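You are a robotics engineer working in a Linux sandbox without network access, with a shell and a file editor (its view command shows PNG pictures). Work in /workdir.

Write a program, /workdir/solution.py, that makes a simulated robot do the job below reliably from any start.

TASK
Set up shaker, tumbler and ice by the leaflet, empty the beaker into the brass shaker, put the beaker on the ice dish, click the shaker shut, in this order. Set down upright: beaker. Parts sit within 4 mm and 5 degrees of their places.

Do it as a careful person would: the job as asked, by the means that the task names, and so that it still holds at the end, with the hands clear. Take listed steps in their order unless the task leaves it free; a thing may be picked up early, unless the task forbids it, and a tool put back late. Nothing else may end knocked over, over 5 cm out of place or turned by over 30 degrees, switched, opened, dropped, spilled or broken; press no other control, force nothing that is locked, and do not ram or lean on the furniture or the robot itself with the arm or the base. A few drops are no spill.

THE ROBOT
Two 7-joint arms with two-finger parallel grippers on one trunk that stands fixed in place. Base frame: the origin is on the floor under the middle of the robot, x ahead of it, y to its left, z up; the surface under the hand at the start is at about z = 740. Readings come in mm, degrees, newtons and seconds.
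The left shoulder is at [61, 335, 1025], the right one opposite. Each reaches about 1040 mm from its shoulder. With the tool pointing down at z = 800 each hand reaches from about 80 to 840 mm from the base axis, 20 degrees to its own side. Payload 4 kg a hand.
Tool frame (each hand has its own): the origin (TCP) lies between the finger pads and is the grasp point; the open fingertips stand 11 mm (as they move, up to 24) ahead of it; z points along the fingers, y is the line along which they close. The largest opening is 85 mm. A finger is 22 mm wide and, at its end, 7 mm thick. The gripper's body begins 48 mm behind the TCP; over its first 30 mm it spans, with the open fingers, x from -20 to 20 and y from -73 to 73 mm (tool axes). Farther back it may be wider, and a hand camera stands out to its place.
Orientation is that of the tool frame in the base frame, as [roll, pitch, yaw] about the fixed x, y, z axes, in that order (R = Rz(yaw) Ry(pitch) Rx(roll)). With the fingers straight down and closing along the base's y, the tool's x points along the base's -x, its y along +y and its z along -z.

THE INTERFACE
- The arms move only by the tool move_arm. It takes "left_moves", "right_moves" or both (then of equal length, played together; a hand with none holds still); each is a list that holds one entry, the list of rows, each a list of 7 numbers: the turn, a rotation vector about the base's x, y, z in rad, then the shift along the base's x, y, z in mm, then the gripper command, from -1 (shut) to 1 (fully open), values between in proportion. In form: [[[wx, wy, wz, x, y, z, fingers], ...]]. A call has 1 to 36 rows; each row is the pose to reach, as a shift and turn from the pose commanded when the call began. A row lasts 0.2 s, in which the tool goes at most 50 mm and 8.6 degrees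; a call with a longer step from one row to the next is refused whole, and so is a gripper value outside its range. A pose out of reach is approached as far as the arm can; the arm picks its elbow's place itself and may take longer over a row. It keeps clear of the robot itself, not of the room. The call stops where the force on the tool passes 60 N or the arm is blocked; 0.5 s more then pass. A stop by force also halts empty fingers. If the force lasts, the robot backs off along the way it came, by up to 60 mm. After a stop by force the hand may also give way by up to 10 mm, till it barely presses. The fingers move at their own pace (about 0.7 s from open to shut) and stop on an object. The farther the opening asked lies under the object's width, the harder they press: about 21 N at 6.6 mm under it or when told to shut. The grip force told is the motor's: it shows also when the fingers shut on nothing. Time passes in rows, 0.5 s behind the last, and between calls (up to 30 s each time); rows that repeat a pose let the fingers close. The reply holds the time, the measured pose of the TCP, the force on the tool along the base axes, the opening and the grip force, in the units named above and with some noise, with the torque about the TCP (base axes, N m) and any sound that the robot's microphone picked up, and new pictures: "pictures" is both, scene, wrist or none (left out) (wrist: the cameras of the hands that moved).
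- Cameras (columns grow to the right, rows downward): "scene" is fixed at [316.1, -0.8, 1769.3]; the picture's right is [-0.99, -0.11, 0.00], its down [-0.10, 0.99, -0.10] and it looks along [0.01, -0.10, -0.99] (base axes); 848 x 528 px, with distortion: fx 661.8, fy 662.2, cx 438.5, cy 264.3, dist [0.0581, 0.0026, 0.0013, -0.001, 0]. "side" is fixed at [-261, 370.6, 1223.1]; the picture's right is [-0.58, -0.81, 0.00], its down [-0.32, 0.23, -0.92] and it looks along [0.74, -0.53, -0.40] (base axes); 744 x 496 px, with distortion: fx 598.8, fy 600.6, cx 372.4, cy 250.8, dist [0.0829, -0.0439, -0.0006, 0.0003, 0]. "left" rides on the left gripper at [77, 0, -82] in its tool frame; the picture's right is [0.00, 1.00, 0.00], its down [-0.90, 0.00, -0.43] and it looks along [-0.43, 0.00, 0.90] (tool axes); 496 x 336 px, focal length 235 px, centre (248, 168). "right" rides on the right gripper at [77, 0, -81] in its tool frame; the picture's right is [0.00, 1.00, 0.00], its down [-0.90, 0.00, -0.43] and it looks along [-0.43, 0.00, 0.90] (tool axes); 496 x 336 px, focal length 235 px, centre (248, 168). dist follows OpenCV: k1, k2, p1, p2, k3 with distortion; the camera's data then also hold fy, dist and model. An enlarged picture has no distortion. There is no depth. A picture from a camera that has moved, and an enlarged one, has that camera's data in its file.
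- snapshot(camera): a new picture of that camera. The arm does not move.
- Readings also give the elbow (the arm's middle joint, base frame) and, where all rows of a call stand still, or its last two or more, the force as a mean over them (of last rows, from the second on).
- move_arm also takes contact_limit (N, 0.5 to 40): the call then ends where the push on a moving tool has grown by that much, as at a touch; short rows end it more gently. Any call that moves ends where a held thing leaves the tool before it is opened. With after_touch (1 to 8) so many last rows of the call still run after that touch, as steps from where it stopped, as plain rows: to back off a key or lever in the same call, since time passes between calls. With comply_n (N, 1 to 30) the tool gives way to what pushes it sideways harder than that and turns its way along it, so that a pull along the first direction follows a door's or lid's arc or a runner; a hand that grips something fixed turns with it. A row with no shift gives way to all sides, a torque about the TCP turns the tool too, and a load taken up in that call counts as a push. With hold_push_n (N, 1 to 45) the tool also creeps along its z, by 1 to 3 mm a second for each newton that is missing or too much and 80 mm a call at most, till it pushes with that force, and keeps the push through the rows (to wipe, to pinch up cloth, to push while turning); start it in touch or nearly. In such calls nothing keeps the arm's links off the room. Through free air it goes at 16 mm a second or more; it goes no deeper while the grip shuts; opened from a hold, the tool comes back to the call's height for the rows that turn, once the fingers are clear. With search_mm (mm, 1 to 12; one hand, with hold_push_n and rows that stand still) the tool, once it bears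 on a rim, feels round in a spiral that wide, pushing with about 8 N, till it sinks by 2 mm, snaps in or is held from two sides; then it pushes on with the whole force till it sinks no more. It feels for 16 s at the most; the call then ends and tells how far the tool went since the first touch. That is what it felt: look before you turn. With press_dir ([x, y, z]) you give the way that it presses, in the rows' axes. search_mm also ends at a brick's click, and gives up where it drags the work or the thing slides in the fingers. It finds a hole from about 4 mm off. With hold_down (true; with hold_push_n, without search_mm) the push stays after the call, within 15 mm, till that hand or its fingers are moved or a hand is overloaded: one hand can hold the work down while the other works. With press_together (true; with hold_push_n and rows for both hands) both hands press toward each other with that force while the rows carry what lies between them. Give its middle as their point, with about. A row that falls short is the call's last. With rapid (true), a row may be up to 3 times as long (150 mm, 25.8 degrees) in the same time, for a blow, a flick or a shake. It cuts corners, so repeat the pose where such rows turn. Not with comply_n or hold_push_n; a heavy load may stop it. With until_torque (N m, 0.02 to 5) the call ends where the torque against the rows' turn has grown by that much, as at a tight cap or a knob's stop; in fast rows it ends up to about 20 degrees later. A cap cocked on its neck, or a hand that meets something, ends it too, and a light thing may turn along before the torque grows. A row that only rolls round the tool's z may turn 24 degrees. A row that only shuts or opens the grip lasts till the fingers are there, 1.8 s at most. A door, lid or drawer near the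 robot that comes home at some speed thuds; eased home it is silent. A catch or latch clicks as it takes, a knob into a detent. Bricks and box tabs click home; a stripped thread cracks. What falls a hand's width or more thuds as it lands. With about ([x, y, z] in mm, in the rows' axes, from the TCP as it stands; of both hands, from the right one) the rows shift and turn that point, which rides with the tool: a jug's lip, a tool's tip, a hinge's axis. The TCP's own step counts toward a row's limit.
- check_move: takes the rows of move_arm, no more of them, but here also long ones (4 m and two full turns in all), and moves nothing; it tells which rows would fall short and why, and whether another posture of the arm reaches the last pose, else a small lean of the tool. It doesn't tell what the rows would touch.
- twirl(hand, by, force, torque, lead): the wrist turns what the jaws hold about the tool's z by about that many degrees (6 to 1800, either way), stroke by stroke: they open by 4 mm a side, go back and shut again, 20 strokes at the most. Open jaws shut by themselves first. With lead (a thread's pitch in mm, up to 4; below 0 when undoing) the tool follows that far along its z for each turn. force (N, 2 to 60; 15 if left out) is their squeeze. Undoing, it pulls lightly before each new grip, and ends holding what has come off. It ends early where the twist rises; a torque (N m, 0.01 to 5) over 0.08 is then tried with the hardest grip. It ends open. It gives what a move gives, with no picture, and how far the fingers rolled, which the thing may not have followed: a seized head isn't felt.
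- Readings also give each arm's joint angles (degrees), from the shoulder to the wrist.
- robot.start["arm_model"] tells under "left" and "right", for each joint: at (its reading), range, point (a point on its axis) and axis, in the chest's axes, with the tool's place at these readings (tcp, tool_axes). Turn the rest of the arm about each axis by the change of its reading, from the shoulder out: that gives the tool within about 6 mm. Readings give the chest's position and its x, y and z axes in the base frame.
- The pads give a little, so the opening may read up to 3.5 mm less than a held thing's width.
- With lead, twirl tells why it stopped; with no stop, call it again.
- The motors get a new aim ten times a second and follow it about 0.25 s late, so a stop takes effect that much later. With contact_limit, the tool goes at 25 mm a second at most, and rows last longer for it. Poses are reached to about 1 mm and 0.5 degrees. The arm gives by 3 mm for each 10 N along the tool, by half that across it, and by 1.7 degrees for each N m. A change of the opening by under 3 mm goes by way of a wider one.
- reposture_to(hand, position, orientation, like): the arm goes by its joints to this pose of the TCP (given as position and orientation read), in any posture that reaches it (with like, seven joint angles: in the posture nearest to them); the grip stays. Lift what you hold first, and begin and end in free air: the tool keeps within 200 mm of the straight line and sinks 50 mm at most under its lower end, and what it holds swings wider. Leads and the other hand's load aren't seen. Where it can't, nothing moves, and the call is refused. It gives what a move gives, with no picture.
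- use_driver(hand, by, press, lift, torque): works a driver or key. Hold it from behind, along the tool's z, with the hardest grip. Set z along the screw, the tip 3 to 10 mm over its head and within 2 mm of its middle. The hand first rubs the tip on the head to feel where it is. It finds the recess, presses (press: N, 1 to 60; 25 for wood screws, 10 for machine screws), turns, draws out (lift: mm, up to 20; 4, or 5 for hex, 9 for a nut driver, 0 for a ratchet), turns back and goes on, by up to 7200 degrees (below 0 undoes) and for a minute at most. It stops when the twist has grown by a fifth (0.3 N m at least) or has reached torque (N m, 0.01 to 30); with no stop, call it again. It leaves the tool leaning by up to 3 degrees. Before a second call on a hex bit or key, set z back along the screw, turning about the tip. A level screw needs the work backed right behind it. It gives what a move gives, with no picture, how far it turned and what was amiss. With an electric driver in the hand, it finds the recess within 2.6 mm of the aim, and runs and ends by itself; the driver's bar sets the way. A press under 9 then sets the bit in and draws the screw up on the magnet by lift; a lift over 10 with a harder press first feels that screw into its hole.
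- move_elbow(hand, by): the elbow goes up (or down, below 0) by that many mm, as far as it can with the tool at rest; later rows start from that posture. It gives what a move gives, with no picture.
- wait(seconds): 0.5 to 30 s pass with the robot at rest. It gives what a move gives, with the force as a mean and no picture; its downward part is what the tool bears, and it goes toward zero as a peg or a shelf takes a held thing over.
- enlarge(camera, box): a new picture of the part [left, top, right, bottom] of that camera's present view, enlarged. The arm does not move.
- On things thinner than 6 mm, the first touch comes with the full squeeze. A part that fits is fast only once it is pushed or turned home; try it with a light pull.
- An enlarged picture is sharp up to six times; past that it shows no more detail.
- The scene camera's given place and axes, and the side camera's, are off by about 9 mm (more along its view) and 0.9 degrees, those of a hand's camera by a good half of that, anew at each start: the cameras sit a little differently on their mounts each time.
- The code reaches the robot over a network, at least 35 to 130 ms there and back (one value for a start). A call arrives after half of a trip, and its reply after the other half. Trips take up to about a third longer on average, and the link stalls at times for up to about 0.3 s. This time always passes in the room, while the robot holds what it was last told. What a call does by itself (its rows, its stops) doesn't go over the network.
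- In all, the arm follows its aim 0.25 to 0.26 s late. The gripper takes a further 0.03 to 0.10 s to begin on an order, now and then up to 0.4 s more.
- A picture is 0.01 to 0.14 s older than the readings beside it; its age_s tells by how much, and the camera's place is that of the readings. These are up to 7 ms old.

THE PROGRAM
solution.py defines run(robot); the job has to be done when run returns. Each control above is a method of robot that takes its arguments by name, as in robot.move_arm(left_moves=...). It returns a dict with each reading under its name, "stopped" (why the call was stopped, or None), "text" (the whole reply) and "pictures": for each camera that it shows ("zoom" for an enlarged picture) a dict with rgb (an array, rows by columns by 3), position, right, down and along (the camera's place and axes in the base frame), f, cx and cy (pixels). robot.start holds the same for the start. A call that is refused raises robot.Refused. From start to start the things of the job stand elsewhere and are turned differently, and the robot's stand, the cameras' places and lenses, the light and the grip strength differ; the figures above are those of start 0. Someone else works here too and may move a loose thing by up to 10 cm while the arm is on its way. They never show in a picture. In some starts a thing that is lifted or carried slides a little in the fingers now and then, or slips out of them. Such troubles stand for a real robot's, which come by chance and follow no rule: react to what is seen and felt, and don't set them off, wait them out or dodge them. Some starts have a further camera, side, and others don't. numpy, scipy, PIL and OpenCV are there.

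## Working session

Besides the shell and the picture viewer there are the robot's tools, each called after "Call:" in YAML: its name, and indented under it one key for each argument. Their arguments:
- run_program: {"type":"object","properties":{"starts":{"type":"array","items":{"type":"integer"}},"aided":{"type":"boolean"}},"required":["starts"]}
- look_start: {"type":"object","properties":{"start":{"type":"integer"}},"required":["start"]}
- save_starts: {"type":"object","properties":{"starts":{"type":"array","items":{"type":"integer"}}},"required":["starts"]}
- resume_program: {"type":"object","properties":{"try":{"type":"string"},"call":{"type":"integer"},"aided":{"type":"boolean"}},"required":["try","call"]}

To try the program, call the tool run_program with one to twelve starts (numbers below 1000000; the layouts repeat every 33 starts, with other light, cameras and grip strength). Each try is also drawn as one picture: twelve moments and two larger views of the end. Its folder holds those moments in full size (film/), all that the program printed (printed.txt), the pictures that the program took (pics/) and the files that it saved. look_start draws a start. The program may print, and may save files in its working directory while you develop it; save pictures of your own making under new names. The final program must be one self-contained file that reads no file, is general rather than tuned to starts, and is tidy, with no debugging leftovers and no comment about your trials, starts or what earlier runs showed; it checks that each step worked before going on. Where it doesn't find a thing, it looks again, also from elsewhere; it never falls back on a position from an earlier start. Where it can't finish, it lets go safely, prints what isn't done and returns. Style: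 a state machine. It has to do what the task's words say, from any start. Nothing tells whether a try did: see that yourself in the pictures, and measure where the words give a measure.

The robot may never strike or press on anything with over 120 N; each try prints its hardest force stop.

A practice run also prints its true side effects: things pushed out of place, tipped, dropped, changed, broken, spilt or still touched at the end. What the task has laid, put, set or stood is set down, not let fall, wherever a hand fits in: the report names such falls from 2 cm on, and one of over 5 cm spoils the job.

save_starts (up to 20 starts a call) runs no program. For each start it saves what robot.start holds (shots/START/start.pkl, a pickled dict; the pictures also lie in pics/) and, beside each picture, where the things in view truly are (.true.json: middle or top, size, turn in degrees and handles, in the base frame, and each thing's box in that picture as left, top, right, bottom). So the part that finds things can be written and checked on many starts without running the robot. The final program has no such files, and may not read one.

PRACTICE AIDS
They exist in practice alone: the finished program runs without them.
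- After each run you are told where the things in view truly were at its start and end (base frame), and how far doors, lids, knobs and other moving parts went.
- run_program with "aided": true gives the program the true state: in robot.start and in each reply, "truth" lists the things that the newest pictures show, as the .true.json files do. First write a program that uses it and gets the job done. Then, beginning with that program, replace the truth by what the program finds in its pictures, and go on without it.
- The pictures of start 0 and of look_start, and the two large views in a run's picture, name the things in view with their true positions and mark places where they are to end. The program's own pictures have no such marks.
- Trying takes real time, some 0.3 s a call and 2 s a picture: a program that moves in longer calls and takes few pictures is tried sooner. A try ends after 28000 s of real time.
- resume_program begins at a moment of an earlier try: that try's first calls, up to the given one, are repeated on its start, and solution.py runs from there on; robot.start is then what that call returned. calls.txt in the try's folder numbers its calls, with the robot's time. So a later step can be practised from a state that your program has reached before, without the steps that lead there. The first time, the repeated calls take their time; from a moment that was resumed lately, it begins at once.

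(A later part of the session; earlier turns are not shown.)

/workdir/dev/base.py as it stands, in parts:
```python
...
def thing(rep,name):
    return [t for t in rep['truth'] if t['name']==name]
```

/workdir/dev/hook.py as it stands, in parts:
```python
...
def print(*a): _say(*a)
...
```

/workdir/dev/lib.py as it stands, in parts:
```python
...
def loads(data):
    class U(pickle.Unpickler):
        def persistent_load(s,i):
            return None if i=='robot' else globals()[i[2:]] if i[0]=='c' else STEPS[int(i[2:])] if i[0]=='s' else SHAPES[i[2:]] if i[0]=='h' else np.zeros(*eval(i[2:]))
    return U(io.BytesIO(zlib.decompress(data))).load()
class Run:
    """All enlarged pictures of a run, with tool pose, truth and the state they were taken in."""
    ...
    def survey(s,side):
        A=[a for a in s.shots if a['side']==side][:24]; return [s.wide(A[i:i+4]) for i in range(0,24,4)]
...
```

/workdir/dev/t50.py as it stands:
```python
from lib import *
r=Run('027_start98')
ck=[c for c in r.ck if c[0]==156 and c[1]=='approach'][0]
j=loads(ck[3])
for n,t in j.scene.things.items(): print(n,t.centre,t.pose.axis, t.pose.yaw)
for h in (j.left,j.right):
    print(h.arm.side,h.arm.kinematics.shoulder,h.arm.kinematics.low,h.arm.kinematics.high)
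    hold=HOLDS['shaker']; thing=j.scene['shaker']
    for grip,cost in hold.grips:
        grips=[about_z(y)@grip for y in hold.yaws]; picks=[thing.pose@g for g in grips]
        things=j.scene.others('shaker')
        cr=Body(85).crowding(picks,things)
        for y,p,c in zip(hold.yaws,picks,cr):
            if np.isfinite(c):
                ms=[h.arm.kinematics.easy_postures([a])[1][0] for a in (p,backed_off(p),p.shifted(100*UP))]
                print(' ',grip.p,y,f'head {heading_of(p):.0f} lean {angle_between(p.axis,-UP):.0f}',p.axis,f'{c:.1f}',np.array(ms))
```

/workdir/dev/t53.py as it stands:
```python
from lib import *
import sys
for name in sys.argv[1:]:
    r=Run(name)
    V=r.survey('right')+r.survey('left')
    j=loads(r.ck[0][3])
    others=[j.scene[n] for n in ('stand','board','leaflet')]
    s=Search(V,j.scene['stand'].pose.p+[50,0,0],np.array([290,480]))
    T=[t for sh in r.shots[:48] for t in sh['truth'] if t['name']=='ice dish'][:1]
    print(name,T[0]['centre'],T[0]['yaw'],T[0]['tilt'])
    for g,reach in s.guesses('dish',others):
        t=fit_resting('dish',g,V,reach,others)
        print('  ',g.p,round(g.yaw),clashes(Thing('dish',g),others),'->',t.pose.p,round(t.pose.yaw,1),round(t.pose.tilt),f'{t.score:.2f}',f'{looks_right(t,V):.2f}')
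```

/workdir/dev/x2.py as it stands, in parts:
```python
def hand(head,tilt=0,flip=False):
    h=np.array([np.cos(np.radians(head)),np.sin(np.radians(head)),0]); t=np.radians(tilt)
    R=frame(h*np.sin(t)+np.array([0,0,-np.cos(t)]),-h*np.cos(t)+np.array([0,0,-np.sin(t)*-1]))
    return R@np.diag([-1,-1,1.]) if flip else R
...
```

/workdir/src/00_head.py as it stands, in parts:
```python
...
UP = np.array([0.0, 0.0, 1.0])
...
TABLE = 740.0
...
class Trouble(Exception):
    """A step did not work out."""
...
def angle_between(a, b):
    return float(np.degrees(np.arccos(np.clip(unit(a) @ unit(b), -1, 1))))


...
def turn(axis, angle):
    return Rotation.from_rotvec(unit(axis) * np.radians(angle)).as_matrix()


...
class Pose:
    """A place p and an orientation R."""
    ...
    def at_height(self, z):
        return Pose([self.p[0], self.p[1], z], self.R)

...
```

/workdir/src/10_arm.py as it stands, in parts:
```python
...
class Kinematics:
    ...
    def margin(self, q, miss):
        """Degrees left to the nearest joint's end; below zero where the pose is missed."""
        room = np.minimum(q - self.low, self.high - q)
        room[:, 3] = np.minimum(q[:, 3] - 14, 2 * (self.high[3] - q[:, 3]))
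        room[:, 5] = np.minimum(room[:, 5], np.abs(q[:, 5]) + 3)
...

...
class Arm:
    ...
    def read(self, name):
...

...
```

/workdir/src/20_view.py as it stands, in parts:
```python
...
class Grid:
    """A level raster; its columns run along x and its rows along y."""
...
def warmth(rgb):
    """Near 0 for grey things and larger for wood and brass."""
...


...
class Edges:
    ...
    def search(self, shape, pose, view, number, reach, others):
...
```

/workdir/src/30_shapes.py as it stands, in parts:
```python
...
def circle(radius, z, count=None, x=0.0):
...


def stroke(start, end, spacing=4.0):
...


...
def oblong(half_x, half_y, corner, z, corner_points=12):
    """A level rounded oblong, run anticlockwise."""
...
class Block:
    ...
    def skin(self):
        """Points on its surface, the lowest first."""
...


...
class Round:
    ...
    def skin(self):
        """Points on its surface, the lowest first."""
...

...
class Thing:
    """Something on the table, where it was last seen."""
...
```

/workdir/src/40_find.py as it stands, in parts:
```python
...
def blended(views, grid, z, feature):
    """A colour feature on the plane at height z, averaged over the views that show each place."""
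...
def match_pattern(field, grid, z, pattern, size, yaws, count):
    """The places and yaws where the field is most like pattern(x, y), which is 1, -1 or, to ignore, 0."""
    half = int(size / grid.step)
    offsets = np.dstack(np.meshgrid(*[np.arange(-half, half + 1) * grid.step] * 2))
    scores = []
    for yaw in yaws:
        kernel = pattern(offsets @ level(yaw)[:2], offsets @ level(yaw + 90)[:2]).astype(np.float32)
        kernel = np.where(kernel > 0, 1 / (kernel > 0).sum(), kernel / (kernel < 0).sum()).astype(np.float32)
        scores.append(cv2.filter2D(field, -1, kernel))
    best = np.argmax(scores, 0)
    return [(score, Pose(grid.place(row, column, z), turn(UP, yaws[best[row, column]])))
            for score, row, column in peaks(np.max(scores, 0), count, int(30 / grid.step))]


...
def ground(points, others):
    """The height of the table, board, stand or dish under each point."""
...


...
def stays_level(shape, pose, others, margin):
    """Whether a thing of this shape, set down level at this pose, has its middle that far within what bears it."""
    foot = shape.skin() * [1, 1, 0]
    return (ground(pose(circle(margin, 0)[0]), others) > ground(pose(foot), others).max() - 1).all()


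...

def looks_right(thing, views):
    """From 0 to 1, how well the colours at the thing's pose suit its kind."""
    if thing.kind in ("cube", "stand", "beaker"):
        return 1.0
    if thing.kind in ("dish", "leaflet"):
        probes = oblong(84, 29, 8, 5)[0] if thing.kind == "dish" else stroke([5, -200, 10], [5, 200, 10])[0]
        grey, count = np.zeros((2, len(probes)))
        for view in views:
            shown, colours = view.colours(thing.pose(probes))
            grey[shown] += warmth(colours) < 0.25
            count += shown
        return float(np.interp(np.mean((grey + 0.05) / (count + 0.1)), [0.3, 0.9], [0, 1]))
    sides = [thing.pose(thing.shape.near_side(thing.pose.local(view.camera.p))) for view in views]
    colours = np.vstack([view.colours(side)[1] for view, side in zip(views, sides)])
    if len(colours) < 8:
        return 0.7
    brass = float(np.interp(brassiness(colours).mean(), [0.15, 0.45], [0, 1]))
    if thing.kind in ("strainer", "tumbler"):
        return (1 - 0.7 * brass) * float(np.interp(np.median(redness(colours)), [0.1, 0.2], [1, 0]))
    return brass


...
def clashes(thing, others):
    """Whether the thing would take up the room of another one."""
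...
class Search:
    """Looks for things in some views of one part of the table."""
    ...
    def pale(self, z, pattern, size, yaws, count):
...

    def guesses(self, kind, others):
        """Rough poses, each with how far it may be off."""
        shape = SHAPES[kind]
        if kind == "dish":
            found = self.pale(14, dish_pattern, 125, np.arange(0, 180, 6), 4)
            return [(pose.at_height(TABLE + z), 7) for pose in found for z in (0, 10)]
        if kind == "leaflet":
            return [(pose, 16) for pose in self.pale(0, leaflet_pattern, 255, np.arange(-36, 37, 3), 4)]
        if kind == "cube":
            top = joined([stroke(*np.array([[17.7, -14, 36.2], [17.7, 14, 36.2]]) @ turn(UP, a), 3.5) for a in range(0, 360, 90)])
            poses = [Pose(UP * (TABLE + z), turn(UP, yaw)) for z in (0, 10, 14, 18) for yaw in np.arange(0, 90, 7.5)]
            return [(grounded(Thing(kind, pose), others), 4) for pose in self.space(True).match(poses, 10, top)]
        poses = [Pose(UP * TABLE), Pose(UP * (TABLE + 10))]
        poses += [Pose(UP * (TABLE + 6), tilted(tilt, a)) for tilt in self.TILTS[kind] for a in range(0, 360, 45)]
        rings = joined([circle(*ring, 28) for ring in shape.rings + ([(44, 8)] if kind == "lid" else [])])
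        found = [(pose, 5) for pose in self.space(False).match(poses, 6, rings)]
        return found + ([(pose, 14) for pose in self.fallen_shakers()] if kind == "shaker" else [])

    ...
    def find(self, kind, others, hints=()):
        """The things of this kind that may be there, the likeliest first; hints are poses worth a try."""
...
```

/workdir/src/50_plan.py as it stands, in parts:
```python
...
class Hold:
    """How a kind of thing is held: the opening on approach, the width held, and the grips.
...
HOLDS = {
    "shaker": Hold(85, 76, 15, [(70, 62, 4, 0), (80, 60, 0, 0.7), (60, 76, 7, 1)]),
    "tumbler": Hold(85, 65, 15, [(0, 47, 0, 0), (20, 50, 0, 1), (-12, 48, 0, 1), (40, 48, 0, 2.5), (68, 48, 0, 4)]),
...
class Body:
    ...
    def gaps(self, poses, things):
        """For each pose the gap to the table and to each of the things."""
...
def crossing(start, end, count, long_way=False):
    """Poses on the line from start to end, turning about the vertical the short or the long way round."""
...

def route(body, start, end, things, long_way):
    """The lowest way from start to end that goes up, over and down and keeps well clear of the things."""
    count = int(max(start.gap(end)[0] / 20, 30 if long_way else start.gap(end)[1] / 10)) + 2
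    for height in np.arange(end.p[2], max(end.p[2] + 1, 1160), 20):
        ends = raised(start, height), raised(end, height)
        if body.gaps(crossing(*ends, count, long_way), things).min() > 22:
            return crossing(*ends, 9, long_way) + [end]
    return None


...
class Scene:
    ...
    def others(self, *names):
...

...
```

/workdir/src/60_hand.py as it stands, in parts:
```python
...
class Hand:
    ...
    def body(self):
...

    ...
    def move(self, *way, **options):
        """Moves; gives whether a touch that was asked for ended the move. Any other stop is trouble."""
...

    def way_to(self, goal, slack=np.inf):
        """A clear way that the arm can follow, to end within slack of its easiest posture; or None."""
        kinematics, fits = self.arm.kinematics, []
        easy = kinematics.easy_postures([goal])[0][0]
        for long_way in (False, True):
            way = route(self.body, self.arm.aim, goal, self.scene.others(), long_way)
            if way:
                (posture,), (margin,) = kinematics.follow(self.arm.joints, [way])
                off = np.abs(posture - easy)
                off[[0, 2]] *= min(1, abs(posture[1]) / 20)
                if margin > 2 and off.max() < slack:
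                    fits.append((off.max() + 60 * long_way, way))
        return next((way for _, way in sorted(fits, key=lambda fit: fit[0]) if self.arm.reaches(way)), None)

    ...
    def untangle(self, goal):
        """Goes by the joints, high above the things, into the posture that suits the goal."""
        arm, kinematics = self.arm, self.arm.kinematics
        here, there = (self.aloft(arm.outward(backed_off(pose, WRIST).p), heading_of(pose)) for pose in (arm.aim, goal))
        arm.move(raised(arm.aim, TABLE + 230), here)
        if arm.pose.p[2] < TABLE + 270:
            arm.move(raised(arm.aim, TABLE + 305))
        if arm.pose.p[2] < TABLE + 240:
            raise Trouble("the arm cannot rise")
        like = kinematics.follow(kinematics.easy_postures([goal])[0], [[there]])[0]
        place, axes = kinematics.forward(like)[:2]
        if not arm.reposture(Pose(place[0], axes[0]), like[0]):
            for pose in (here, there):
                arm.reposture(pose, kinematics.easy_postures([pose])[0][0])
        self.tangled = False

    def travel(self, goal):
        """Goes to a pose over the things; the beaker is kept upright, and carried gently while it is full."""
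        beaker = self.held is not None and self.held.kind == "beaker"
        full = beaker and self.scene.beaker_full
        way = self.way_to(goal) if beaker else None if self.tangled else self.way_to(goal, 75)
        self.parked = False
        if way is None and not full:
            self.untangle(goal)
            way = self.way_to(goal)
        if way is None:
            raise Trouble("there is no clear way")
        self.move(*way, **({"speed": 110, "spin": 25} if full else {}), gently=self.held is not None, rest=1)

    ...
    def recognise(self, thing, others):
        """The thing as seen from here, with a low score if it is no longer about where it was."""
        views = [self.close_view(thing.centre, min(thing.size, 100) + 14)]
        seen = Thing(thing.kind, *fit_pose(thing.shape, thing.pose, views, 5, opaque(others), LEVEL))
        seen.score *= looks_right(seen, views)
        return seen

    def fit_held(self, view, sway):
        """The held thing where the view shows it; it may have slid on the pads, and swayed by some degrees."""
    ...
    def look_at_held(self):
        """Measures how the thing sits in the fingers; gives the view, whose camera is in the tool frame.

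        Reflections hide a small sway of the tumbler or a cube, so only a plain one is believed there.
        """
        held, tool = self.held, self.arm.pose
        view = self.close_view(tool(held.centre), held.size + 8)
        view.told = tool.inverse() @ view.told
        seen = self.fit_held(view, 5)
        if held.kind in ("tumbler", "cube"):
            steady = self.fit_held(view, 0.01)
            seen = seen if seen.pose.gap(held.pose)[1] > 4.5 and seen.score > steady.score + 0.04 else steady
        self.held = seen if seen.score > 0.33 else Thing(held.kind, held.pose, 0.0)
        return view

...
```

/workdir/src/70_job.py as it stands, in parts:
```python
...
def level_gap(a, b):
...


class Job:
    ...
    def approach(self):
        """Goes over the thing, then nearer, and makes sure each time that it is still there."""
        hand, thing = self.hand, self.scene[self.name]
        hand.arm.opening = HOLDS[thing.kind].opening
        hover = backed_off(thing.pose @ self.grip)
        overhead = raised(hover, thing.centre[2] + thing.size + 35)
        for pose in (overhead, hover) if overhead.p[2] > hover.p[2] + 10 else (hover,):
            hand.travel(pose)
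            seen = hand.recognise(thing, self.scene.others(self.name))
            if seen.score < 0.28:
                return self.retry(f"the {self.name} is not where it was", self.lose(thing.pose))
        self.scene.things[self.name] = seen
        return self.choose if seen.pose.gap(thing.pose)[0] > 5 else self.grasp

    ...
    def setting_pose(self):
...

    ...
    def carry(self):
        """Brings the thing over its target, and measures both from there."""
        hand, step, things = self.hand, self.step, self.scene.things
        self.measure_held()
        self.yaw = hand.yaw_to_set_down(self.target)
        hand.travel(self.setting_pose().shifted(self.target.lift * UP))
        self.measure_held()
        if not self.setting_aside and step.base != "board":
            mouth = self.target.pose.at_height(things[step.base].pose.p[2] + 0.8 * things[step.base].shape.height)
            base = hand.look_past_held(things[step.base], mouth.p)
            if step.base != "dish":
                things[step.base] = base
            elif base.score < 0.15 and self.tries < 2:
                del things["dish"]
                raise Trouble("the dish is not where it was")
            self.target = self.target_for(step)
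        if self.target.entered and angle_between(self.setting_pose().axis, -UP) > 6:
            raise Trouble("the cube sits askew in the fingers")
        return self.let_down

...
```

View /workdir/v/a.png

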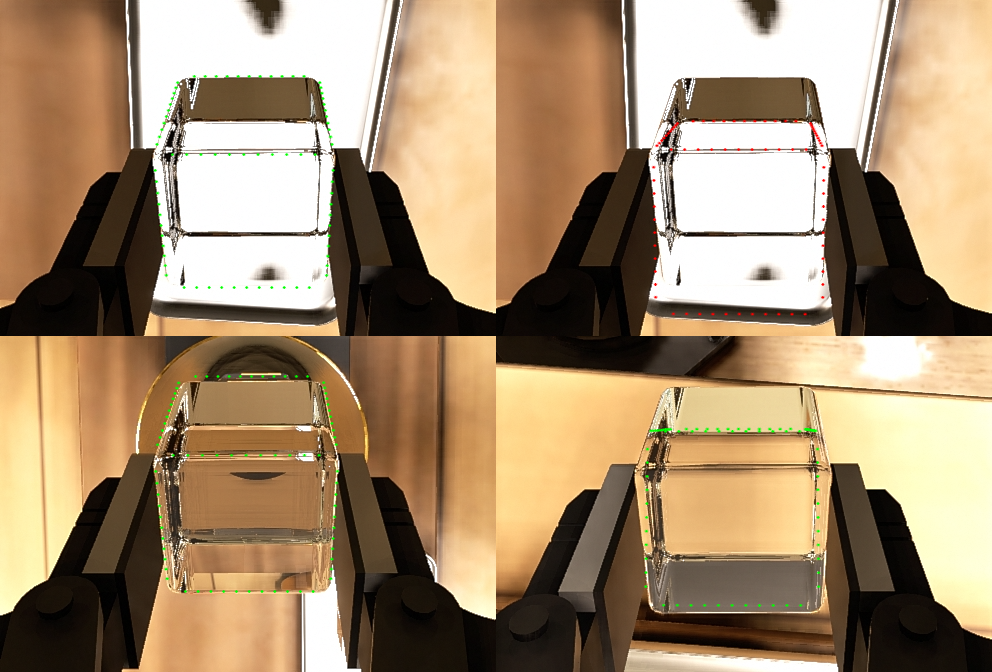

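```bash
cd /workdir && cat > dev/t56.py <<'E'
import glob,re,collections
D=collections.defaultdict(list)
for f in sorted(glob.glob('runs/*/log.txt')):
    name=None
    for l in open(f):
        m=re.search(r'choose (\w+)',l)
        if m: name=m.group(1)
        m=re.search(r'held ([\d.]+) w([\d.]+) prior err\[(.*?)\] t(\d+)/(\d+).*? fit err\[(.*?)\] t(\d+)/(\d+)',l)
        if m:
            a,b,c=int(m.group(4)),int(m.group(5)),int(m.group(7))
            D[name].append((f.split('/')[1],a,b,c,m.group(3),m.group(6)))
for k,v in D.items():
    print(k,len(v))
    for x in v:
        if (abs(x[1]-x[2])>3 or abs(x[3]-x[2])>3) and x[0]>='015': print('    ',x[0],f'prior {x[1]} true {x[2]} fit {x[3]}',x[4],'|',x[5])
E
python3 dev/t56.py
```

```text
shaker 77
     018_start41 prior 0 true 0 fit 4 -6.2  6.3 18.4 | -1.7  2.2  1.8
     025_start39 prior 0 true 4 fit 3 -0.5  1.   2.  |  0.5 -0.9  1. 
tumbler 82
cube 151
     016_start23 prior 0 true 90 fit 2  0.5  4.3 -2.6 |  0.8 -0.3 -1. 
     016_start23 prior 0 true 90 fit 1 -0.1 -0.7  0.  |  0.2 -0.3 -0.8
     018_start50 prior 0 true 90 fit 2 -0.3 -2.1 -0.8 | -0.6 -1.5 -1.6
     025_start37 prior 0 true 0 fit 8  0.5 -1.3 -0.1 |  -1.4  12.6 -30.8
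     025_start37 prior 0 true 8 fit 0  -1.5   8.4 -32.5 |  -1.7   9.3 -34.2
     025_start37 prior 0 true 8 fit 0  -0.8  10.  -33.7 |  -0.7   9.6 -32.5
     025_start37 prior 0 true 8 fit 0  -2.2   9.6 -33.  |  -2.1  10.  -33.5
     027_start88 prior 0 true 0 fit 21 -0.3 -2.1  0.3 | -0.4  5.6  2. 
     027_start88 prior 0 true 21 fit 8  0.4  4.9 -0.1 |  1.6  4.8 -8.3
     027_start88 prior 8 true 21 fit 8  1.5  5.4 -8.1 | -1.6  5.3 -9. 
     027_start88 prior 0 true 29 fit 0   3.8   1.5 -10.5 |   6.    2.7 -10.4
beaker 160
     025_start40 prior 0 true 4 fit 4 -0.6  3.  -0.6 | -1.3  1.5 -0.7
     025_start43 prior 0 true 4 fit 4  1.2  5.3 -0.5 |  0.9  1.9 -0.2
strainer 50
     016_start29 prior 0 true 12 fit 7 -1.3  1.6 -1.1 | -0.7  1.7 -1.7
     016_start3 prior 0 true 6 fit 6  6.1 -1.1 -0.5 | -0.2 -0.2  0.6
     025_start34 prior 5 true 9 fit 9 -0.6 -0.6  0.8 | -1.  -0.2 -0.3
     025_start39 prior 1 true 0 fit 5 -1.5 -0.9  0.8 | -1.8 -0.9 -1.8
     027_start91 prior 10 true 16 fit 14  0.  -2.2 -8.7 | 0.7 0.6 0.4
lid 54
     027_start71 prior 9 true 2 fit 9 -4.7 -3.4 23.4 | -4.7 -3.4 23.4
cap 58
     016_start23 prior 0 true 5 fit 5 -1.5  1.4 -4.2 | -1.4  1.3 -3.9
     016_start3 prior 0 true 4 fit 4 -2.7 -1.2 -3.5 | -2.3 -1.  -3. 
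     016_start5 prior 0 true 8 fit 9 -2.4  0.5 -2.8 | -2.6  0.3 -2.9
dish 3
None 97
```

```bash
cd /workdir && cp -r src src_v2 && python3 - <<'E'
import re
def sub(f,a,b):
    s=open(f).read(); assert s.count(a)==1,(f,a,s.count(a)); open(f,'w').write(s.replace(a,b))
F='src/40_find.py'
sub(F,"scores.append(cv2.filter2D(field, -1, kernel))","scores.append(cv2.filter2D(field, -1, kernel, borderType=cv2.BORDER_REPLICATE))")
sub(F,'''    foot = shape.skin() * [1, 1, 0]
    return (ground(pose(circle(margin, 0)[0]), others) > ground(pose(foot), others).max() - 1).all()
''','''    foot, under = shape.skin() * [1, 1, 0], [other for other in others if other.kind != "stand"]
    return (ground(pose(circle(margin, 0)[0]), under) > ground(pose(foot), under).max() - 1).all()
''')
sub(F,'''def looks_right(thing, views):''','''def grey_share(points, views):
    """In what share of the views that show them the points are grey, on average."""
    grey, count = np.zeros((2, len(points)))
    for view in views:
        shown, colours = view.colours(points)
        grey[shown] += warmth(colours) < 0.25
        count += shown
    return float(np.mean((grey + 0.05) / (count + 0.1)))


def looks_right(thing, views):''')
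sub(F,'''    if thing.kind in ("dish", "leaflet"):
        probes = oblong(84, 29, 8, 5)[0] if thing.kind == "dish" else stroke([5, -200, 10], [5, 200, 10])[0]
        grey, count = np.zeros((2, len(probes)))
        for view in views:
            shown, colours = view.colours(thing.pose(probes))
            grey[shown] += warmth(colours) < 0.25
            count += shown
        return float(np.interp(np.mean((grey + 0.05) / (count + 0.1)), [0.3, 0.9], [0, 1]))
''','''    if thing.kind == "leaflet":
        return float(np.interp(grey_share(thing.pose(stroke([5, -200, 10], [5, 200, 10])[0]), views), [0.3, 0.9], [0, 1]))
    if thing.kind == "dish":
        lines = [oblong(84, 29, 8, 5), oblong(107, 51, 20, 5)] + [stroke([x, -27, 5], [x, 27, 5]) for x in (-85, 85)]
        within, around, *ends = (grey_share(thing.pose(line[0]), views) for line in lines)
        return float(np.interp(min(within, min(ends) + 0.3, 1.35 - around), [0.3, 0.9], [0, 1]) ** 1.5)
''')
sub(F,"found = self.pale(14, dish_pattern, 125, np.arange(0, 180, 6), 4)","found = self.pale(14, dish_pattern, 125, np.arange(0, 180, 6), 6)")
F='src/50_plan.py'
sub(F,'''"shaker": Hold(85, 76, 15, [(70, 62, 4, 0), (80, 60, 0, 0.7), (60, 76, 7, 1)]),''','''"shaker": Hold(85, 76, 15, [(70, 62, 4, 0), (80, 60, 0, 0.7), (60, 76, 7, 1), (90, 66, 0, 1.5), (96, 84, 0, 3)]),''')
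sub(F,'''def route(body, start, end, things, long_way):
    """The lowest way from start to end that goes up, over and down and keeps well clear of the things."""''','''def route(body, start, end, things, long_way, room):
    """The lowest way from start to end that goes up, over and down and leaves that much room to the things."""''')
sub(F,"things).min() > 22:","things).min() > room:")
F='src/60_hand.py'
sub(F,"def way_to(self, goal, slack=np.inf):","def way_to(self, goal, slack=np.inf, room=22):")
sub(F,"self.scene.others(), long_way)","self.scene.others(), long_way, room)")
sub(F,'''        if arm.pose.p[2] < TABLE + 240:
            raise''','''        if arm.pose.p[2] < TABLE + 240 and self.body.gaps(crossing(arm.aim, here, 20), self.scene.others()).min() > 8:
            arm.move(here)
        if arm.pose.p[2] < TABLE + 240:
            raise''')
sub(F,'''        self.parked = False
        if way is None and not full:
            self.untangle(goal)
            way = self.way_to(goal)
        if way is None:''','''        self.parked = False
        if way is None and not full:
            self.untangle(goal)
            way = self.way_to(goal)
        way = way or self.way_to(goal, room=8)
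        if way is None:''')
sub(F,"        seen.score *= looks_right(seen, views)\n        return seen\n\n    def fit_held","        seen.score *= 1 if thing.shape.clear else looks_right(seen, views)\n        return seen\n\n    def fit_held")
sub(F,'''        Reflections hide a small sway of the tumbler or a cube, so only a plain one is believed there.
''','''        The pads keep a cube square. Reflections hide a small sway of the tumbler, so only a plain one is believed.
''')
sub(F,'''        seen = self.fit_held(view, 5)
        if held.kind in ("tumbler", "cube"):''','''        seen = self.fit_held(view, 0.01 if held.kind == "cube" else 5)
        if held.kind == "tumbler":''')
F='src/70_job.py'
sub(F,'''        for pose in (overhead, hover) if overhead.p[2] > hover.p[2] + 10 else (hover,):
            hand.travel(pose)
            seen''','''        hand.travel(overhead)
        for pose in (overhead, hover) if overhead.p[2] > hover.p[2] + 10 else (overhead,):
            if pose is hover:
                hand.move(hover, rest=1)
            seen''')
sub(F,'''        if self.target.entered and angle_between(self.setting_pose().axis, -UP) > 6:
            raise Trouble("the cube sits askew in the fingers")
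''','')
E
python3 dev/t53.py 027_start66 027_start82; python3 dev/t50.py | sed -n '/^left/,/^right/p'
```

```text
027_start66 [305.0, 108.0, 754.0] -90.0 0
   [307.64 108.27 740.  ] 90 False -> [305.48 107.66 750.  ] 90.1 0 0.69 0.92
   [307.64 108.27 750.  ] 90 False -> [305.48 107.66 750.  ] 90.1 0 0.71 0.92
   [ 707.64 -283.73  740.  ] 0 True -> [ 713.32 -276.24  739.93] 9.1 6 0.00 0.00
   [ 707.64 -283.73  750.  ] 0 True -> [ 709.41 -277.71  740.  ] 9.3 0 0.00 0.00
   [ 659.64 -227.73  740.  ] 102 True -> [ 665.4  -227.84  740.  ] 99.8 0 0.49 0.82
   [ 659.64 -227.73  750.  ] 102 True -> [ 665.4  -227.84  740.  ] 99.8 0 0.49 0.82
   [223.64 360.27 740.  ] 90 False -> [220.29 365.39 736.25] 86.8 7 0.06 0.57
   [223.64 360.27 750.  ] 90 False -> [222.73 363.74 741.71] 86.6 6 0.17 0.58
   [223.64 328.27 740.  ] 90 False -> [221.52 327.1  739.34] 86.1 8 0.08 0.64
   [223.64 328.27 750.  ] 90 False -> [222.7  327.41 742.01] 85.8 9 0.11 0.64
   [131.64 360.27 740.  ] 90 False -> [121.99 372.33 722.79] 87.5 6 0.09 0.74
   [131.64 360.27 750.  ] 90 False -> [122.73 372.33 725.43] 88.5 4 0.09 0.76
027_start82 [522.0, 77.0, 754.0] -88.0 0
   [521.51  75.35 740.  ] 90 False -> [523.64  76.32 743.62] 92.2 6 0.28 1.00
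   [521.51  75.35 750.  ] 90 False -> [521.61  75.51 750.  ] 92.1 0 0.57 1.00
   [525.51  43.35 740.  ] 96 False -> [522.7   53.73 750.  ] 92.5 0 0.12 1.00
   [525.51  43.35 750.  ] 96 False -> [522.46  53.83 750.  ] 92.4 0 0.12 1.00
   [ 857.51 -292.65  740.  ] 0 True -> [ 867.85 -287.27  732.48] 6.1 7 0.00 0.00
   [ 857.51 -292.65  750.  ] 0 True -> [ 859.85 -286.44  740.  ] 8.5 0 0.00 0.01
   [521.51 107.35 740.  ] 90 False -> [522.32 114.35 743.08] 92.2 7 0.16 0.90
   [521.51 107.35 750.  ] 90 False -> [519.96 113.32 750.  ] 92.1 0 0.36 0.82
   [ 837.51 -244.65  740.  ] 108 True -> [ 843.   -238.16  745.46] 105.0 8 0.52 0.89
   [ 837.51 -244.65  750.  ] 108 True -> [ 841.81 -238.84  747.73] 104.0 9 0.53 0.89
   [529.51  11.35 740.  ] 96 False -> [527.04   7.99 744.06] 93.6 9 0.01 0.12
   [529.51  11.35 750.  ] 96 False -> [525.51   9.35 751.66] 94.0 6 0.01 0.12
left [  62.9  334.9 1024.9] [-175. -126. -175.    2. -175. -117. -175.] [175. 126. 175. 145. 175. 117. 175.]
  [-3.76  0.   63.37] 0 head -1 lean 16 [-0.28  0.   -0.96] 4.2 [-348.1  -394.49 -347.22]
  [-3.76  0.   63.37] 330 head -3 lean 33 [-0.3  -0.47 -0.83] 3.7 [-311.43 -355.86 -304.63]
  [-3.76  0.   63.37] 345 head -2 lean 22 [-0.29 -0.24 -0.93] 1.6 [-323.6  -366.74 -323.1 ]
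  [ 0.  0. 60.] 0 head -1 lean 6 [-0.11  0.   -0.99] 1.4 [ -53.8  -233.84 -208.36]
  [ 0.  0. 60.] 15 head 0 lean 16 [-0.11  0.26 -0.96] 3.2 [-268.34 -310.67 -266.82]
  [ 0.  0. 60.] 330 head -3 lean 30 [-0.12 -0.49 -0.86] 6.3 [14.51  8.56  7.52]
  [ 0.  0. 60.] 345 head -2 lean 16 [-0.12 -0.25 -0.96] 1.7 [  4.25 -11.65  -6.19]
  [-6.06  0.   79.5 ] 330 head -3 lean 39 [-0.46 -0.43 -0.78] 2.8 [-489.93 -550.73 -486.06]
  [-6.06  0.   79.5 ] 345 head -2 lean 30 [-0.45 -0.22 -0.87] 1.8 [-471.39 -527.9  -469.27]
  [ 0.  0. 66.] 0 head -1 lean 4 [ 0.06 -0.   -1.  ] 1.6 [19.7  16.65  9.71]
  [ 0.  0. 66.] 15 head 0 lean 15 [ 0.07  0.26 -0.96] 4.1 [ -9.99 -11.08 -15.12]
  [ 0.  0. 66.] 330 head -3 lean 30 [ 0.05 -0.5  -0.86] 5.3 [36.87 38.15 32.85]
  [ 0.  0. 66.] 345 head -2 lean 15 [ 0.06 -0.26 -0.96] 1.8 [31.27 31.33 24.74]
  [ 0.  0. 84.] 0 head -1 lean 10 [ 0.17 -0.   -0.99] 2.6 [26.46 27.16 18.54]
  [ 0.  0. 84.] 330 head -3 lean 31 [ 0.15 -0.5  -0.85] 5.1 [41.83 45.49 38.25]
  [ 0.  0. 84.] 345 head -2 lean 18 [ 0.16 -0.26 -0.95] 2.4 [36.68 39.39 30.95]
right [  60.7 -335.  1024.9] [-175. -126. -175.    2. -175. -117. -175.] [175. 126. 175. 145. 175. 117. 175.]
```

```bash
cd /workdir && ls runs/*/pics -d | while read d; do echo -n "$d $(ls $d | wc -l); "; done; echo; cat > dev/t57.py <<'E'
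from lib import *
import sys
def warm(points,views):
    W=np.full((len(views),len(points)),np.nan)
    for w,view in zip(W,views):
        shown,c=view.colours(points); w[shown]=warmth(c)
    return np.nanmedian(W,0)
import warnings; warnings.simplefilter('ignore')
for name in sys.argv[1:]:
    r=Run(name)
    V=r.survey('right')+r.survey('left')
    T=[t for sh in r.shots[:48] for t in sh['truth'] if t['name']=='ice dish'][0]
    p=Pose([*T['centre'][:2],T['centre'][2]-4],turn(UP,T['yaw']))
    out=[]
    for line in [oblong(84, 29, 8, 5)] + [stroke([x, -27, 5], [x, 27, 5]) for x in (-85, 85)]+[oblong(107, 51, 20, 5)]+[stroke([x, -27, 5], [x, 27, 5]) for x in (-115, 115)]:
        w=warm(p(line[0]),V); out.append(f'{np.nanpercentile(w,10):.2f}/{np.nanmedian(w):.2f}/{np.nanpercentile(w,90):.2f}')
    print(name,*out,f"{looks_right(Thing('dish',p),V):.2f}")
E
python3 dev/t57.py $(ls runs | grep "^02[57]")
```

```text
runs/010_start23/pics 8; runs/011_start33/pics 172; runs/011_start9/pics 182; runs/012_start9/pics 8; runs/013_start9/pics 24; runs/014_start9/pics 8; runs/015_start9/pics 8; runs/016_start12/pics 188; runs/016_start16/pics 254; runs/016_start17/pics 344; runs/016_start22/pics 202; runs/016_start23/pics 192; runs/016_start24/pics 240; runs/016_start26/pics 396; runs/016_start29/pics 426; runs/016_start3/pics 232; runs/016_start30/pics 144; runs/016_start5/pics 214; runs/016_start8/pics 152; runs/017_start3/pics 4; runs/018_start36/pics 266; runs/018_start41/pics 402; runs/018_start49/pics 238; runs/018_start50/pics 212; runs/018_start55/pics 210; runs/018_start59/pics 266; runs/018_start62/pics 206; runs/018_start96/pics 202; runs/019_start59/pics 24; runs/020_start59/pics 272; runs/021_start59/pics 290; runs/022_start59/pics 4; runs/023_start59/pics 6; runs/024_start59/pics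 8; runs/025_start34/pics 232; runs/025_start35/pics 236; runs/025_start37/pics 270; runs/025_start39/pics 236; runs/025_start40/pics 232; runs/025_start43/pics 232; runs/025_start44/pics 262; runs/025_start46/pics 232; runs/026_start35/pics 2; runs/027_start66/pics 284; runs/027_start69/pics 258; runs/027_start71/pics 300; runs/027_start82/pics 336; runs/027_start88/pics 270; runs/027_start91/pics 264; runs/027_start95/pics 270; runs/027_start98/pics 294; 
025_start34 0.01/0.03/0.05 0.01/0.03/0.05 0.03/0.03/0.04 0.21/0.29/0.34 0.14/0.16/0.21 0.29/0.30/0.31 1.00
025_start35 0.00/0.01/0.05 0.00/0.00/0.03 0.00/0.02/0.02 0.12/0.25/0.32 0.07/0.09/0.13 0.22/0.24/0.27 0.91
025_start37 0.00/0.04/0.08 0.02/0.04/0.08 0.02/0.04/0.07 0.22/0.32/0.36 0.16/0.18/0.22 0.33/0.34/0.36 1.00
025_start39 0.02/0.04/0.09 0.02/0.03/0.05 0.02/0.05/0.07 0.21/0.29/0.34 0.21/0.23/0.29 0.32/0.34/0.36 1.00
025_start40 0.01/0.03/0.03 0.02/0.03/0.03 0.02/0.03/0.03 0.18/0.27/0.32 0.30/0.31/0.32 0.21/0.22/0.23 1.00
025_start43 0.00/0.02/0.04 0.00/0.01/0.03 0.01/0.01/0.02 0.16/0.24/0.30 0.11/0.13/0.17 0.25/0.26/0.27 0.83
025_start44 0.01/0.02/0.02 0.02/0.02/0.03 0.00/0.01/0.01 0.13/0.20/0.29 0.11/0.12/0.17 0.22/0.24/0.26 0.60
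025_start46 0.04/0.06/0.08 0.04/0.06/0.08 0.06/0.08/0.09 0.17/0.28/0.33 0.13/0.15/0.18 0.33/0.34/0.36 1.00
027_start66 0.00/0.02/0.04 0.00/0.02/0.03 0.01/0.02/0.02 0.14/0.23/0.31 0.10/0.11/0.14 0.22/0.23/0.25 0.91
027_start69 0.03/0.05/0.08 0.03/0.04/0.07 0.05/0.07/0.08 0.21/0.31/0.35 0.15/0.17/0.22 0.32/0.33/0.34 1.00
027_start71 0.00/0.02/0.05 0.00/0.01/0.03 0.02/0.04/0.05 0.14/0.24/0.30 0.09/0.10/0.14 0.27/0.28/0.30 0.76
027_start82 -0.01/-0.01/0.04 -0.00/0.00/0.03 -0.01/-0.01/-0.00 0.01/0.26/0.32 0.20/0.23/0.26 0.00/0.24/0.38 1.00
027_start88 0.00/0.00/0.03 0.00/0.00/0.04 0.00/0.00/0.02 0.13/0.22/0.30 0.06/0.08/0.13 0.26/0.27/0.29 0.68
027_start91 0.03/0.06/0.08 0.03/0.05/0.07 0.05/0.05/0.06 0.19/0.29/0.36 0.14/0.16/0.18 0.30/0.31/0.32 1.00
027_start95 0.01/0.02/0.05 0.00/0.01/0.02 0.00/0.05/0.05 0.21/0.29/0.34 0.20/0.22/0.23 0.31/0.36/0.37 1.00
027_start98 -0.01/0.00/0.01 -0.01/-0.00/0.01 0.00/0.01/0.01 0.10/0.18/0.25 0.07/0.08/0.11 0.19/0.21/0.23 0.35
```

```bash
cd /workdir && python3 - <<'E'
def sub(f,a,b):
    s=open(f).read(); assert s.count(a)==1,(f,a,s.count(a)); open(f,'w').write(s.replace(a,b))
F='src/40_find.py'
sub(F,'''def grey_share(points, views):
    """In what share of the views that show them the points are grey, on average."""''','''def grey_share(points, views, limit):
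    """In what share of the views that show them the points are less warm than the limit, on average."""''')
sub(F,"warmth(colours) < 0.25","warmth(colours) < limit")
sub(F,'''        return float(np.interp(grey_share(thing.pose(stroke([5, -200, 10], [5, 200, 10])[0]), views), [0.3, 0.9], [0, 1]))''',
'''        margin = stroke([5, -200, 10], [5, 200, 10])
        return float(np.interp(grey_share(thing.pose(margin[0]), views, 0.25), [0.3, 0.9], [0, 1]))''')
sub(F,"grey_share(thing.pose(line[0]), views) for","grey_share(thing.pose(line[0]), views, 0.14) for")
sub(F,"min(within, min(ends) + 0.3, 1.35 - around), [0.3, 0.9], [0, 1]) ** 1.5)","min(within, min(ends) + 0.15, 1.3 - around), [0.3, 0.8], [0, 1]))")
E
cat > dev/t58.py <<'E'
from lib import *
import sys
for name in sys.argv[1:]:
  try:
    r=Run(name)
    V=r.survey('right')+r.survey('left')
    j=loads(r.ck[0][3])
    others=[j.scene[n] for n in ('stand','board','leaflet')]
    s=Search(V,j.scene['stand'].pose.p+[50,0,0],np.array([290,480]))
    T=[t for sh in r.shots[:48] for t in sh['truth'] if t['name']=='ice dish'][0]
    f=s.find('dish',others)
    p=f[0].pose
    sh=[f"{looks_right(Thing('dish',p@Pose([d,0,0])),V):.2f}" for d in (-30,-15,0,15,30)]
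    print(name,f'{f[0].score:.2f}',f[0].centre-T['centre'],f"t{p.tilt:.0f}/{T['tilt']}",*sh,'next',[round(float(a.score),2) for a in f[1:2]],flush=True)
  except Exception as e: print(name,repr(e))
E
python3 dev/t58.py $(ls runs | grep "^02[57]\|^018\|^016")
```

```text
016_start12 0.59 [ 1.73 -0.03  0.5 ] t0/0 0.00 0.00 1.00 0.29 1.00 next []
016_start16 0.56 [-0.25 -0.1   0.5 ] t0/0 0.62 1.00 1.00 0.00 0.00 next [0.0]
016_start17 IndexError('list index out of range')
016_start22 0.73 [1.59 0.13 0.5 ] t0/0 0.00 0.00 1.00 0.00 0.64 next []
016_start23 0.67 [0.57 0.25 0.46] t9/9 0.00 0.00 1.00 0.00 0.00 next []
016_start24 0.62 [ 2.08 -0.05  0.5 ] t0/0 0.00 0.00 1.00 0.21 0.72 next []
016_start26 0.73 [ 0.05 -0.9   0.5 ] t0/0 0.00 0.00 1.00 0.00 0.16 next [0.0]
016_start29 0.74 [0.3  0.59 0.51] t0/0 0.00 0.00 1.00 0.00 0.00 next []
016_start3 0.73 [ 1.81 -1.09  0.5 ] t0/0 0.00 0.00 1.00 0.00 1.00 next [0.18]
016_start30 0.73 [-0.34  0.1   0.5 ] t0/0 0.00 0.00 1.00 0.21 0.86 next []
016_start5 0.74 [ 0.32 -1.76  0.51] t0/0 0.00 0.00 1.00 0.00 0.85 next []
016_start8 FileNotFoundError(2, 'No such file or directory')
018_start36 0.72 [0.49 0.79 0.5 ] t0/0 0.00 0.00 1.00 0.00 1.00 next []
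018_start41 IndexError('list index out of range')
018_start49 0.67 [ 0.36 -1.12  0.5 ] t0/0 0.66 1.00 1.00 0.00 0.00 next []
018_start50 0.65 [ 0.3   1.17 -2.16] t3/0 0.00 0.16 1.00 0.74 0.57 next []
018_start55 0.76 [ 1.26 -0.39  0.5 ] t0/0 0.00 0.00 1.00 0.00 1.00 next [0.02]
018_start59 0.68 [0.96 0.95 0.5 ] t0/0 0.00 0.00 1.00 0.00 0.51 next [0.14]
018_start62 0.74 [1.24 0.18 0.5 ] t0/0 0.00 0.00 1.00 0.18 0.00 next []
018_start96 0.68 [-2.13  0.32  0.5 ] t0/0 0.00 0.00 1.00 0.05 0.90 next []
025_start34 0.67 [-2.11 -0.1   0.5 ] t0/0 0.00 0.00 1.00 0.00 0.16 next []
025_start35 0.75 [ 1.2  -1.42  0.5 ] t0/0 0.00 0.00 1.00 0.00 1.00 next [0.35]
025_start37 0.62 [-0.14 -0.37  0.5 ] t0/0 0.00 0.00 1.00 0.08 0.09 next []
025_start39 0.75 [ 1.56 -2.04  0.5 ] t0/0 0.00 0.00 1.00 0.00 0.00 next []
025_start40 0.71 [ 0.16 -0.03  0.5 ] t0/0 0.00 0.00 1.00 0.00 0.00 next []
025_start43 0.74 [ 1.59 -0.21  0.5 ] t0/0 0.00 0.00 1.00 0.02 0.77 next []
025_start44 0.77 [-0.1  -0.63  0.51] t0/0 0.00 0.00 1.00 0.00 0.89 next []
025_start46 0.67 [ 1.6  -0.71  0.5 ] t0/0 0.00 0.00 1.00 0.00 0.29 next []
027_start66 0.78 [ 0.48 -0.34  0.5 ] t0/0 0.00 0.00 1.00 0.00 1.00 next [0.19]
027_start69 0.73 [ 1.31 -1.73  0.5 ] t0/0 0.00 0.00 1.00 0.00 0.00 next []
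027_start71 0.62 [ 0.95 -0.76  0.51] t0/0 0.00 0.00 1.00 0.00 1.00 next []
027_start82 0.57 [-0.39 -1.49  0.5 ] t0/0 0.61 1.00 1.00 0.00 0.00 next []
027_start88 0.70 [ 0.59 -1.2   0.51] t0/0 0.00 0.00 1.00 0.00 1.00 next [0.18]
027_start91 0.67 [ 1.29 -0.65  0.5 ] t0/0 0.00 0.00 1.00 0.00 0.00 next []
027_start95 0.64 [-0.09 -0.62  0.52] t0/0 0.00 0.00 1.00 0.51 0.00 next []
027_start98 0.75 [ 0.95 -0.99  0.5 ] t0/0 0.00 0.00 1.00 0.00 1.00 next []
```

```bash
cd /workdir && python3 dev/t53.py 018_start41 2>&1 | tail -20; python3 dev/t53.py 016_start17 2>&1 | tail -20; grep -m1 stock runs/018_start41/log.txt | cut -c1-300
```

```text
018_start41 [343.0, 367.0, 744.0] 173.0 0
   [744.52  80.03 740.  ] 0 True -> [751.73  82.75 746.53] 6.8 8 0.32 0.70
   [744.52  80.03 750.  ] 0 True -> [751.55  82.76 746.69] 6.7 7 0.32 0.70
   [ 756.52 -159.97  740.  ] 0 True -> [ 766.96 -158.07  740.  ] 4.5 0 0.26 0.70
   [ 756.52 -159.97  750.  ] 0 True -> [ 766.77 -155.73  740.  ] 4.4 0 0.31 0.70
   [ 756.52 -271.97  740.  ] 0 True -> [ 764.84 -271.8   740.  ] 1.1 0 0.00 0.00
   [ 756.52 -271.97  750.  ] 0 True -> [ 776.92 -272.51  743.12] 1.4 10 0.12 0.70
   [ 712.52 -215.97  740.  ] 96 True -> [ 716.68 -216.66  744.53] 93.3 8 0.56 0.89
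   [ 712.52 -215.97  750.  ] 96 True -> [ 716.74 -216.59  746.48] 93.3 11 0.59 0.93
   [756.52 -55.97 740.  ] 6 True -> [759.17 -49.59 740.  ] 4.2 0 0.06 0.17
   [756.52 -55.97 750.  ] 6 True -> [760.11 -53.   748.23] 5.6 6 0.00 0.00
   [ 724.52 -271.97  740.  ] 0 True -> [ 719.63 -272.62  740.  ] 0.9 0 0.00 0.00
   [ 724.52 -271.97  750.  ] 0 True -> [ 717.25 -272.61  740.  ] 0.9 0 0.00 0.00
Traceback (most recent call last):
  File "/workdir/dev/t53.py", line 5, in <module>
    V=r.survey('right')+r.survey('left')
                        ~~~~~~~~^^^^^^^^
  File "/workdir/dev/lib.py", line 77, in survey
    A=[a for a in s.shots if a['side']==side][:24]; return [s.wide(A[i:i+4]) for i in range(0,24,4)]
                                                            ~~~~~~^^^^^^^^^^
  File "/workdir/dev/lib.py", line 74, in wide
    P=[s.picture(a) for a in four]; p=dict(P[0],rgb=np.vstack([np.hstack([P[0]['rgb'],P[1]['rgb']]),np.hstack([P[2]['rgb'],P[3]['rgb']])]))
                                           ~^^^
IndexError: list index out of range
[96s #86] stock stand 1.00 [417. -20. 760.] t0 | leaflet 0.46 [ 711. -100.  806.] t0 | dish 0.78 [342. 366. 745.] t0 | shaker 0.55 [465. 160. 809.] t0 | beaker 0.53 [424. 262. 806.] t0 | lid 0.61 [ 290. -331.  775.] t8 | strainer 0.61 [ 567. -112.  754.] t0 | tumbler 0.65 [ 477. -262.  786.] t0 | ca
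```

```bash
cd /workdir && python3 - <<'E'
def sub(f,a,b):
    s=open(f).read(); assert s.count(a)==1,(f,a,s.count(a)); open(f,'w').write(s.replace(a,b))
F='src/40_find.py'
sub(F,'''            found = self.pale(14, dish_pattern, 125, np.arange(0, 180, 6), 6)
            return [(pose.at_height(TABLE + z), 7) for pose in found for z in (0, 10)]''','''            found = self.pale(14, dish_pattern, 125, np.arange(0, 180, 6), 60)
            found = [pose for pose in found if not clashes(Thing(kind, pose), others)]
            return [(pose.at_height(TABLE + z), 7) for pose in found[:6] for z in (0, 10)]''')
E
cat > dev/t59.py <<'E'
from lib import *
import sys
for name in sys.argv[1:]:
  try:
    r=Run(name)
    V=r.survey('right')+r.survey('left')
    j=loads(r.ck[0][3])
    others=[j.scene[n] for n in ('stand','board','leaflet')]
    s=Search(V,j.scene['stand'].pose.p+[50,0,0],np.array([290,480]))
    T=[t for sh in r.shots[:48] for t in sh['truth'] if t['name']=='ice dish'][0]
    grid = Grid(s.low, s.high, 4.0)
    field = blended(V, grid, TABLE + 14, paleness)
    F=[(sc,p) for sc,p in match_pattern(field, grid, TABLE + 14, dish_pattern, 125, np.arange(0,180,6), 60) if not clashes(Thing('dish',p),others)]
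    k=[i for i,(sc,p) in enumerate(F) if level_gap(p.p,np.array(T['centre']))<14]
    far=[sc for sc,p in F if level_gap(p.p,np.array(T['centre']))>100]
    print(name,k,round(F[k[0]][0],2) if k else None,round(far[0],2),end=' | ',flush=True)
  except Exception as e: print(name,'x',end=' | ')
E
python3 dev/t59.py $(ls runs | grep "^02[57]\|^018\|^016")
```

```text
016_start12 [0] 0.22 0.11 | 016_start16 [0] 0.25 0.12 | 016_start17 x | 016_start22 [0] 0.25 0.13 | 016_start23 [0] 0.24 0.08 | 016_start24 [0] 0.2 0.12 | 016_start26 [0] 0.24 0.16 | 016_start29 [0] 0.23 0.11 | 016_start3 [0] 0.18 0.07 | 016_start30 [0] 0.2 0.11 | 016_start5 [0] 0.22 0.1 | 016_start8 x | 018_start36 [0] 0.22 0.09 | 018_start41 [0] 0.14 0.1 | 018_start49 [0] 0.23 0.12 | 018_start50 [0] 0.15 0.08 | 018_start55 [0] 0.16 0.12 | 018_start59 [0] 0.24 0.14 | 018_start62 [0] 0.26 0.09 | 018_start96 [0] 0.23 0.1 | 025_start34 [0] 0.25 0.09 | 025_start35 [0] 0.2 0.19 | 025_start37 [0] 0.26 0.12 | 025_start39 [0] 0.24 0.12 | 025_start40 [0] 0.24 0.08 | 025_start43 [0] 0.21 0.1 | 025_start44 [0] 0.19 0.08 | 025_start46 [0] 0.22 0.09 | 027_start66 [0] 0.19 0.17 | 027_start69 [0] 0.25 0.1 | 027_start71 [0] 0.18 0.13 | 027_start82 [0] 0.23 0.13 | 027_start88 [0] 0.2 0.09 | 027_start91 [0] 0.24 0.11 | 027_start95 [0] 0.24 0.12 | 027_start98 [0] 0.17 0.11 | 
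```

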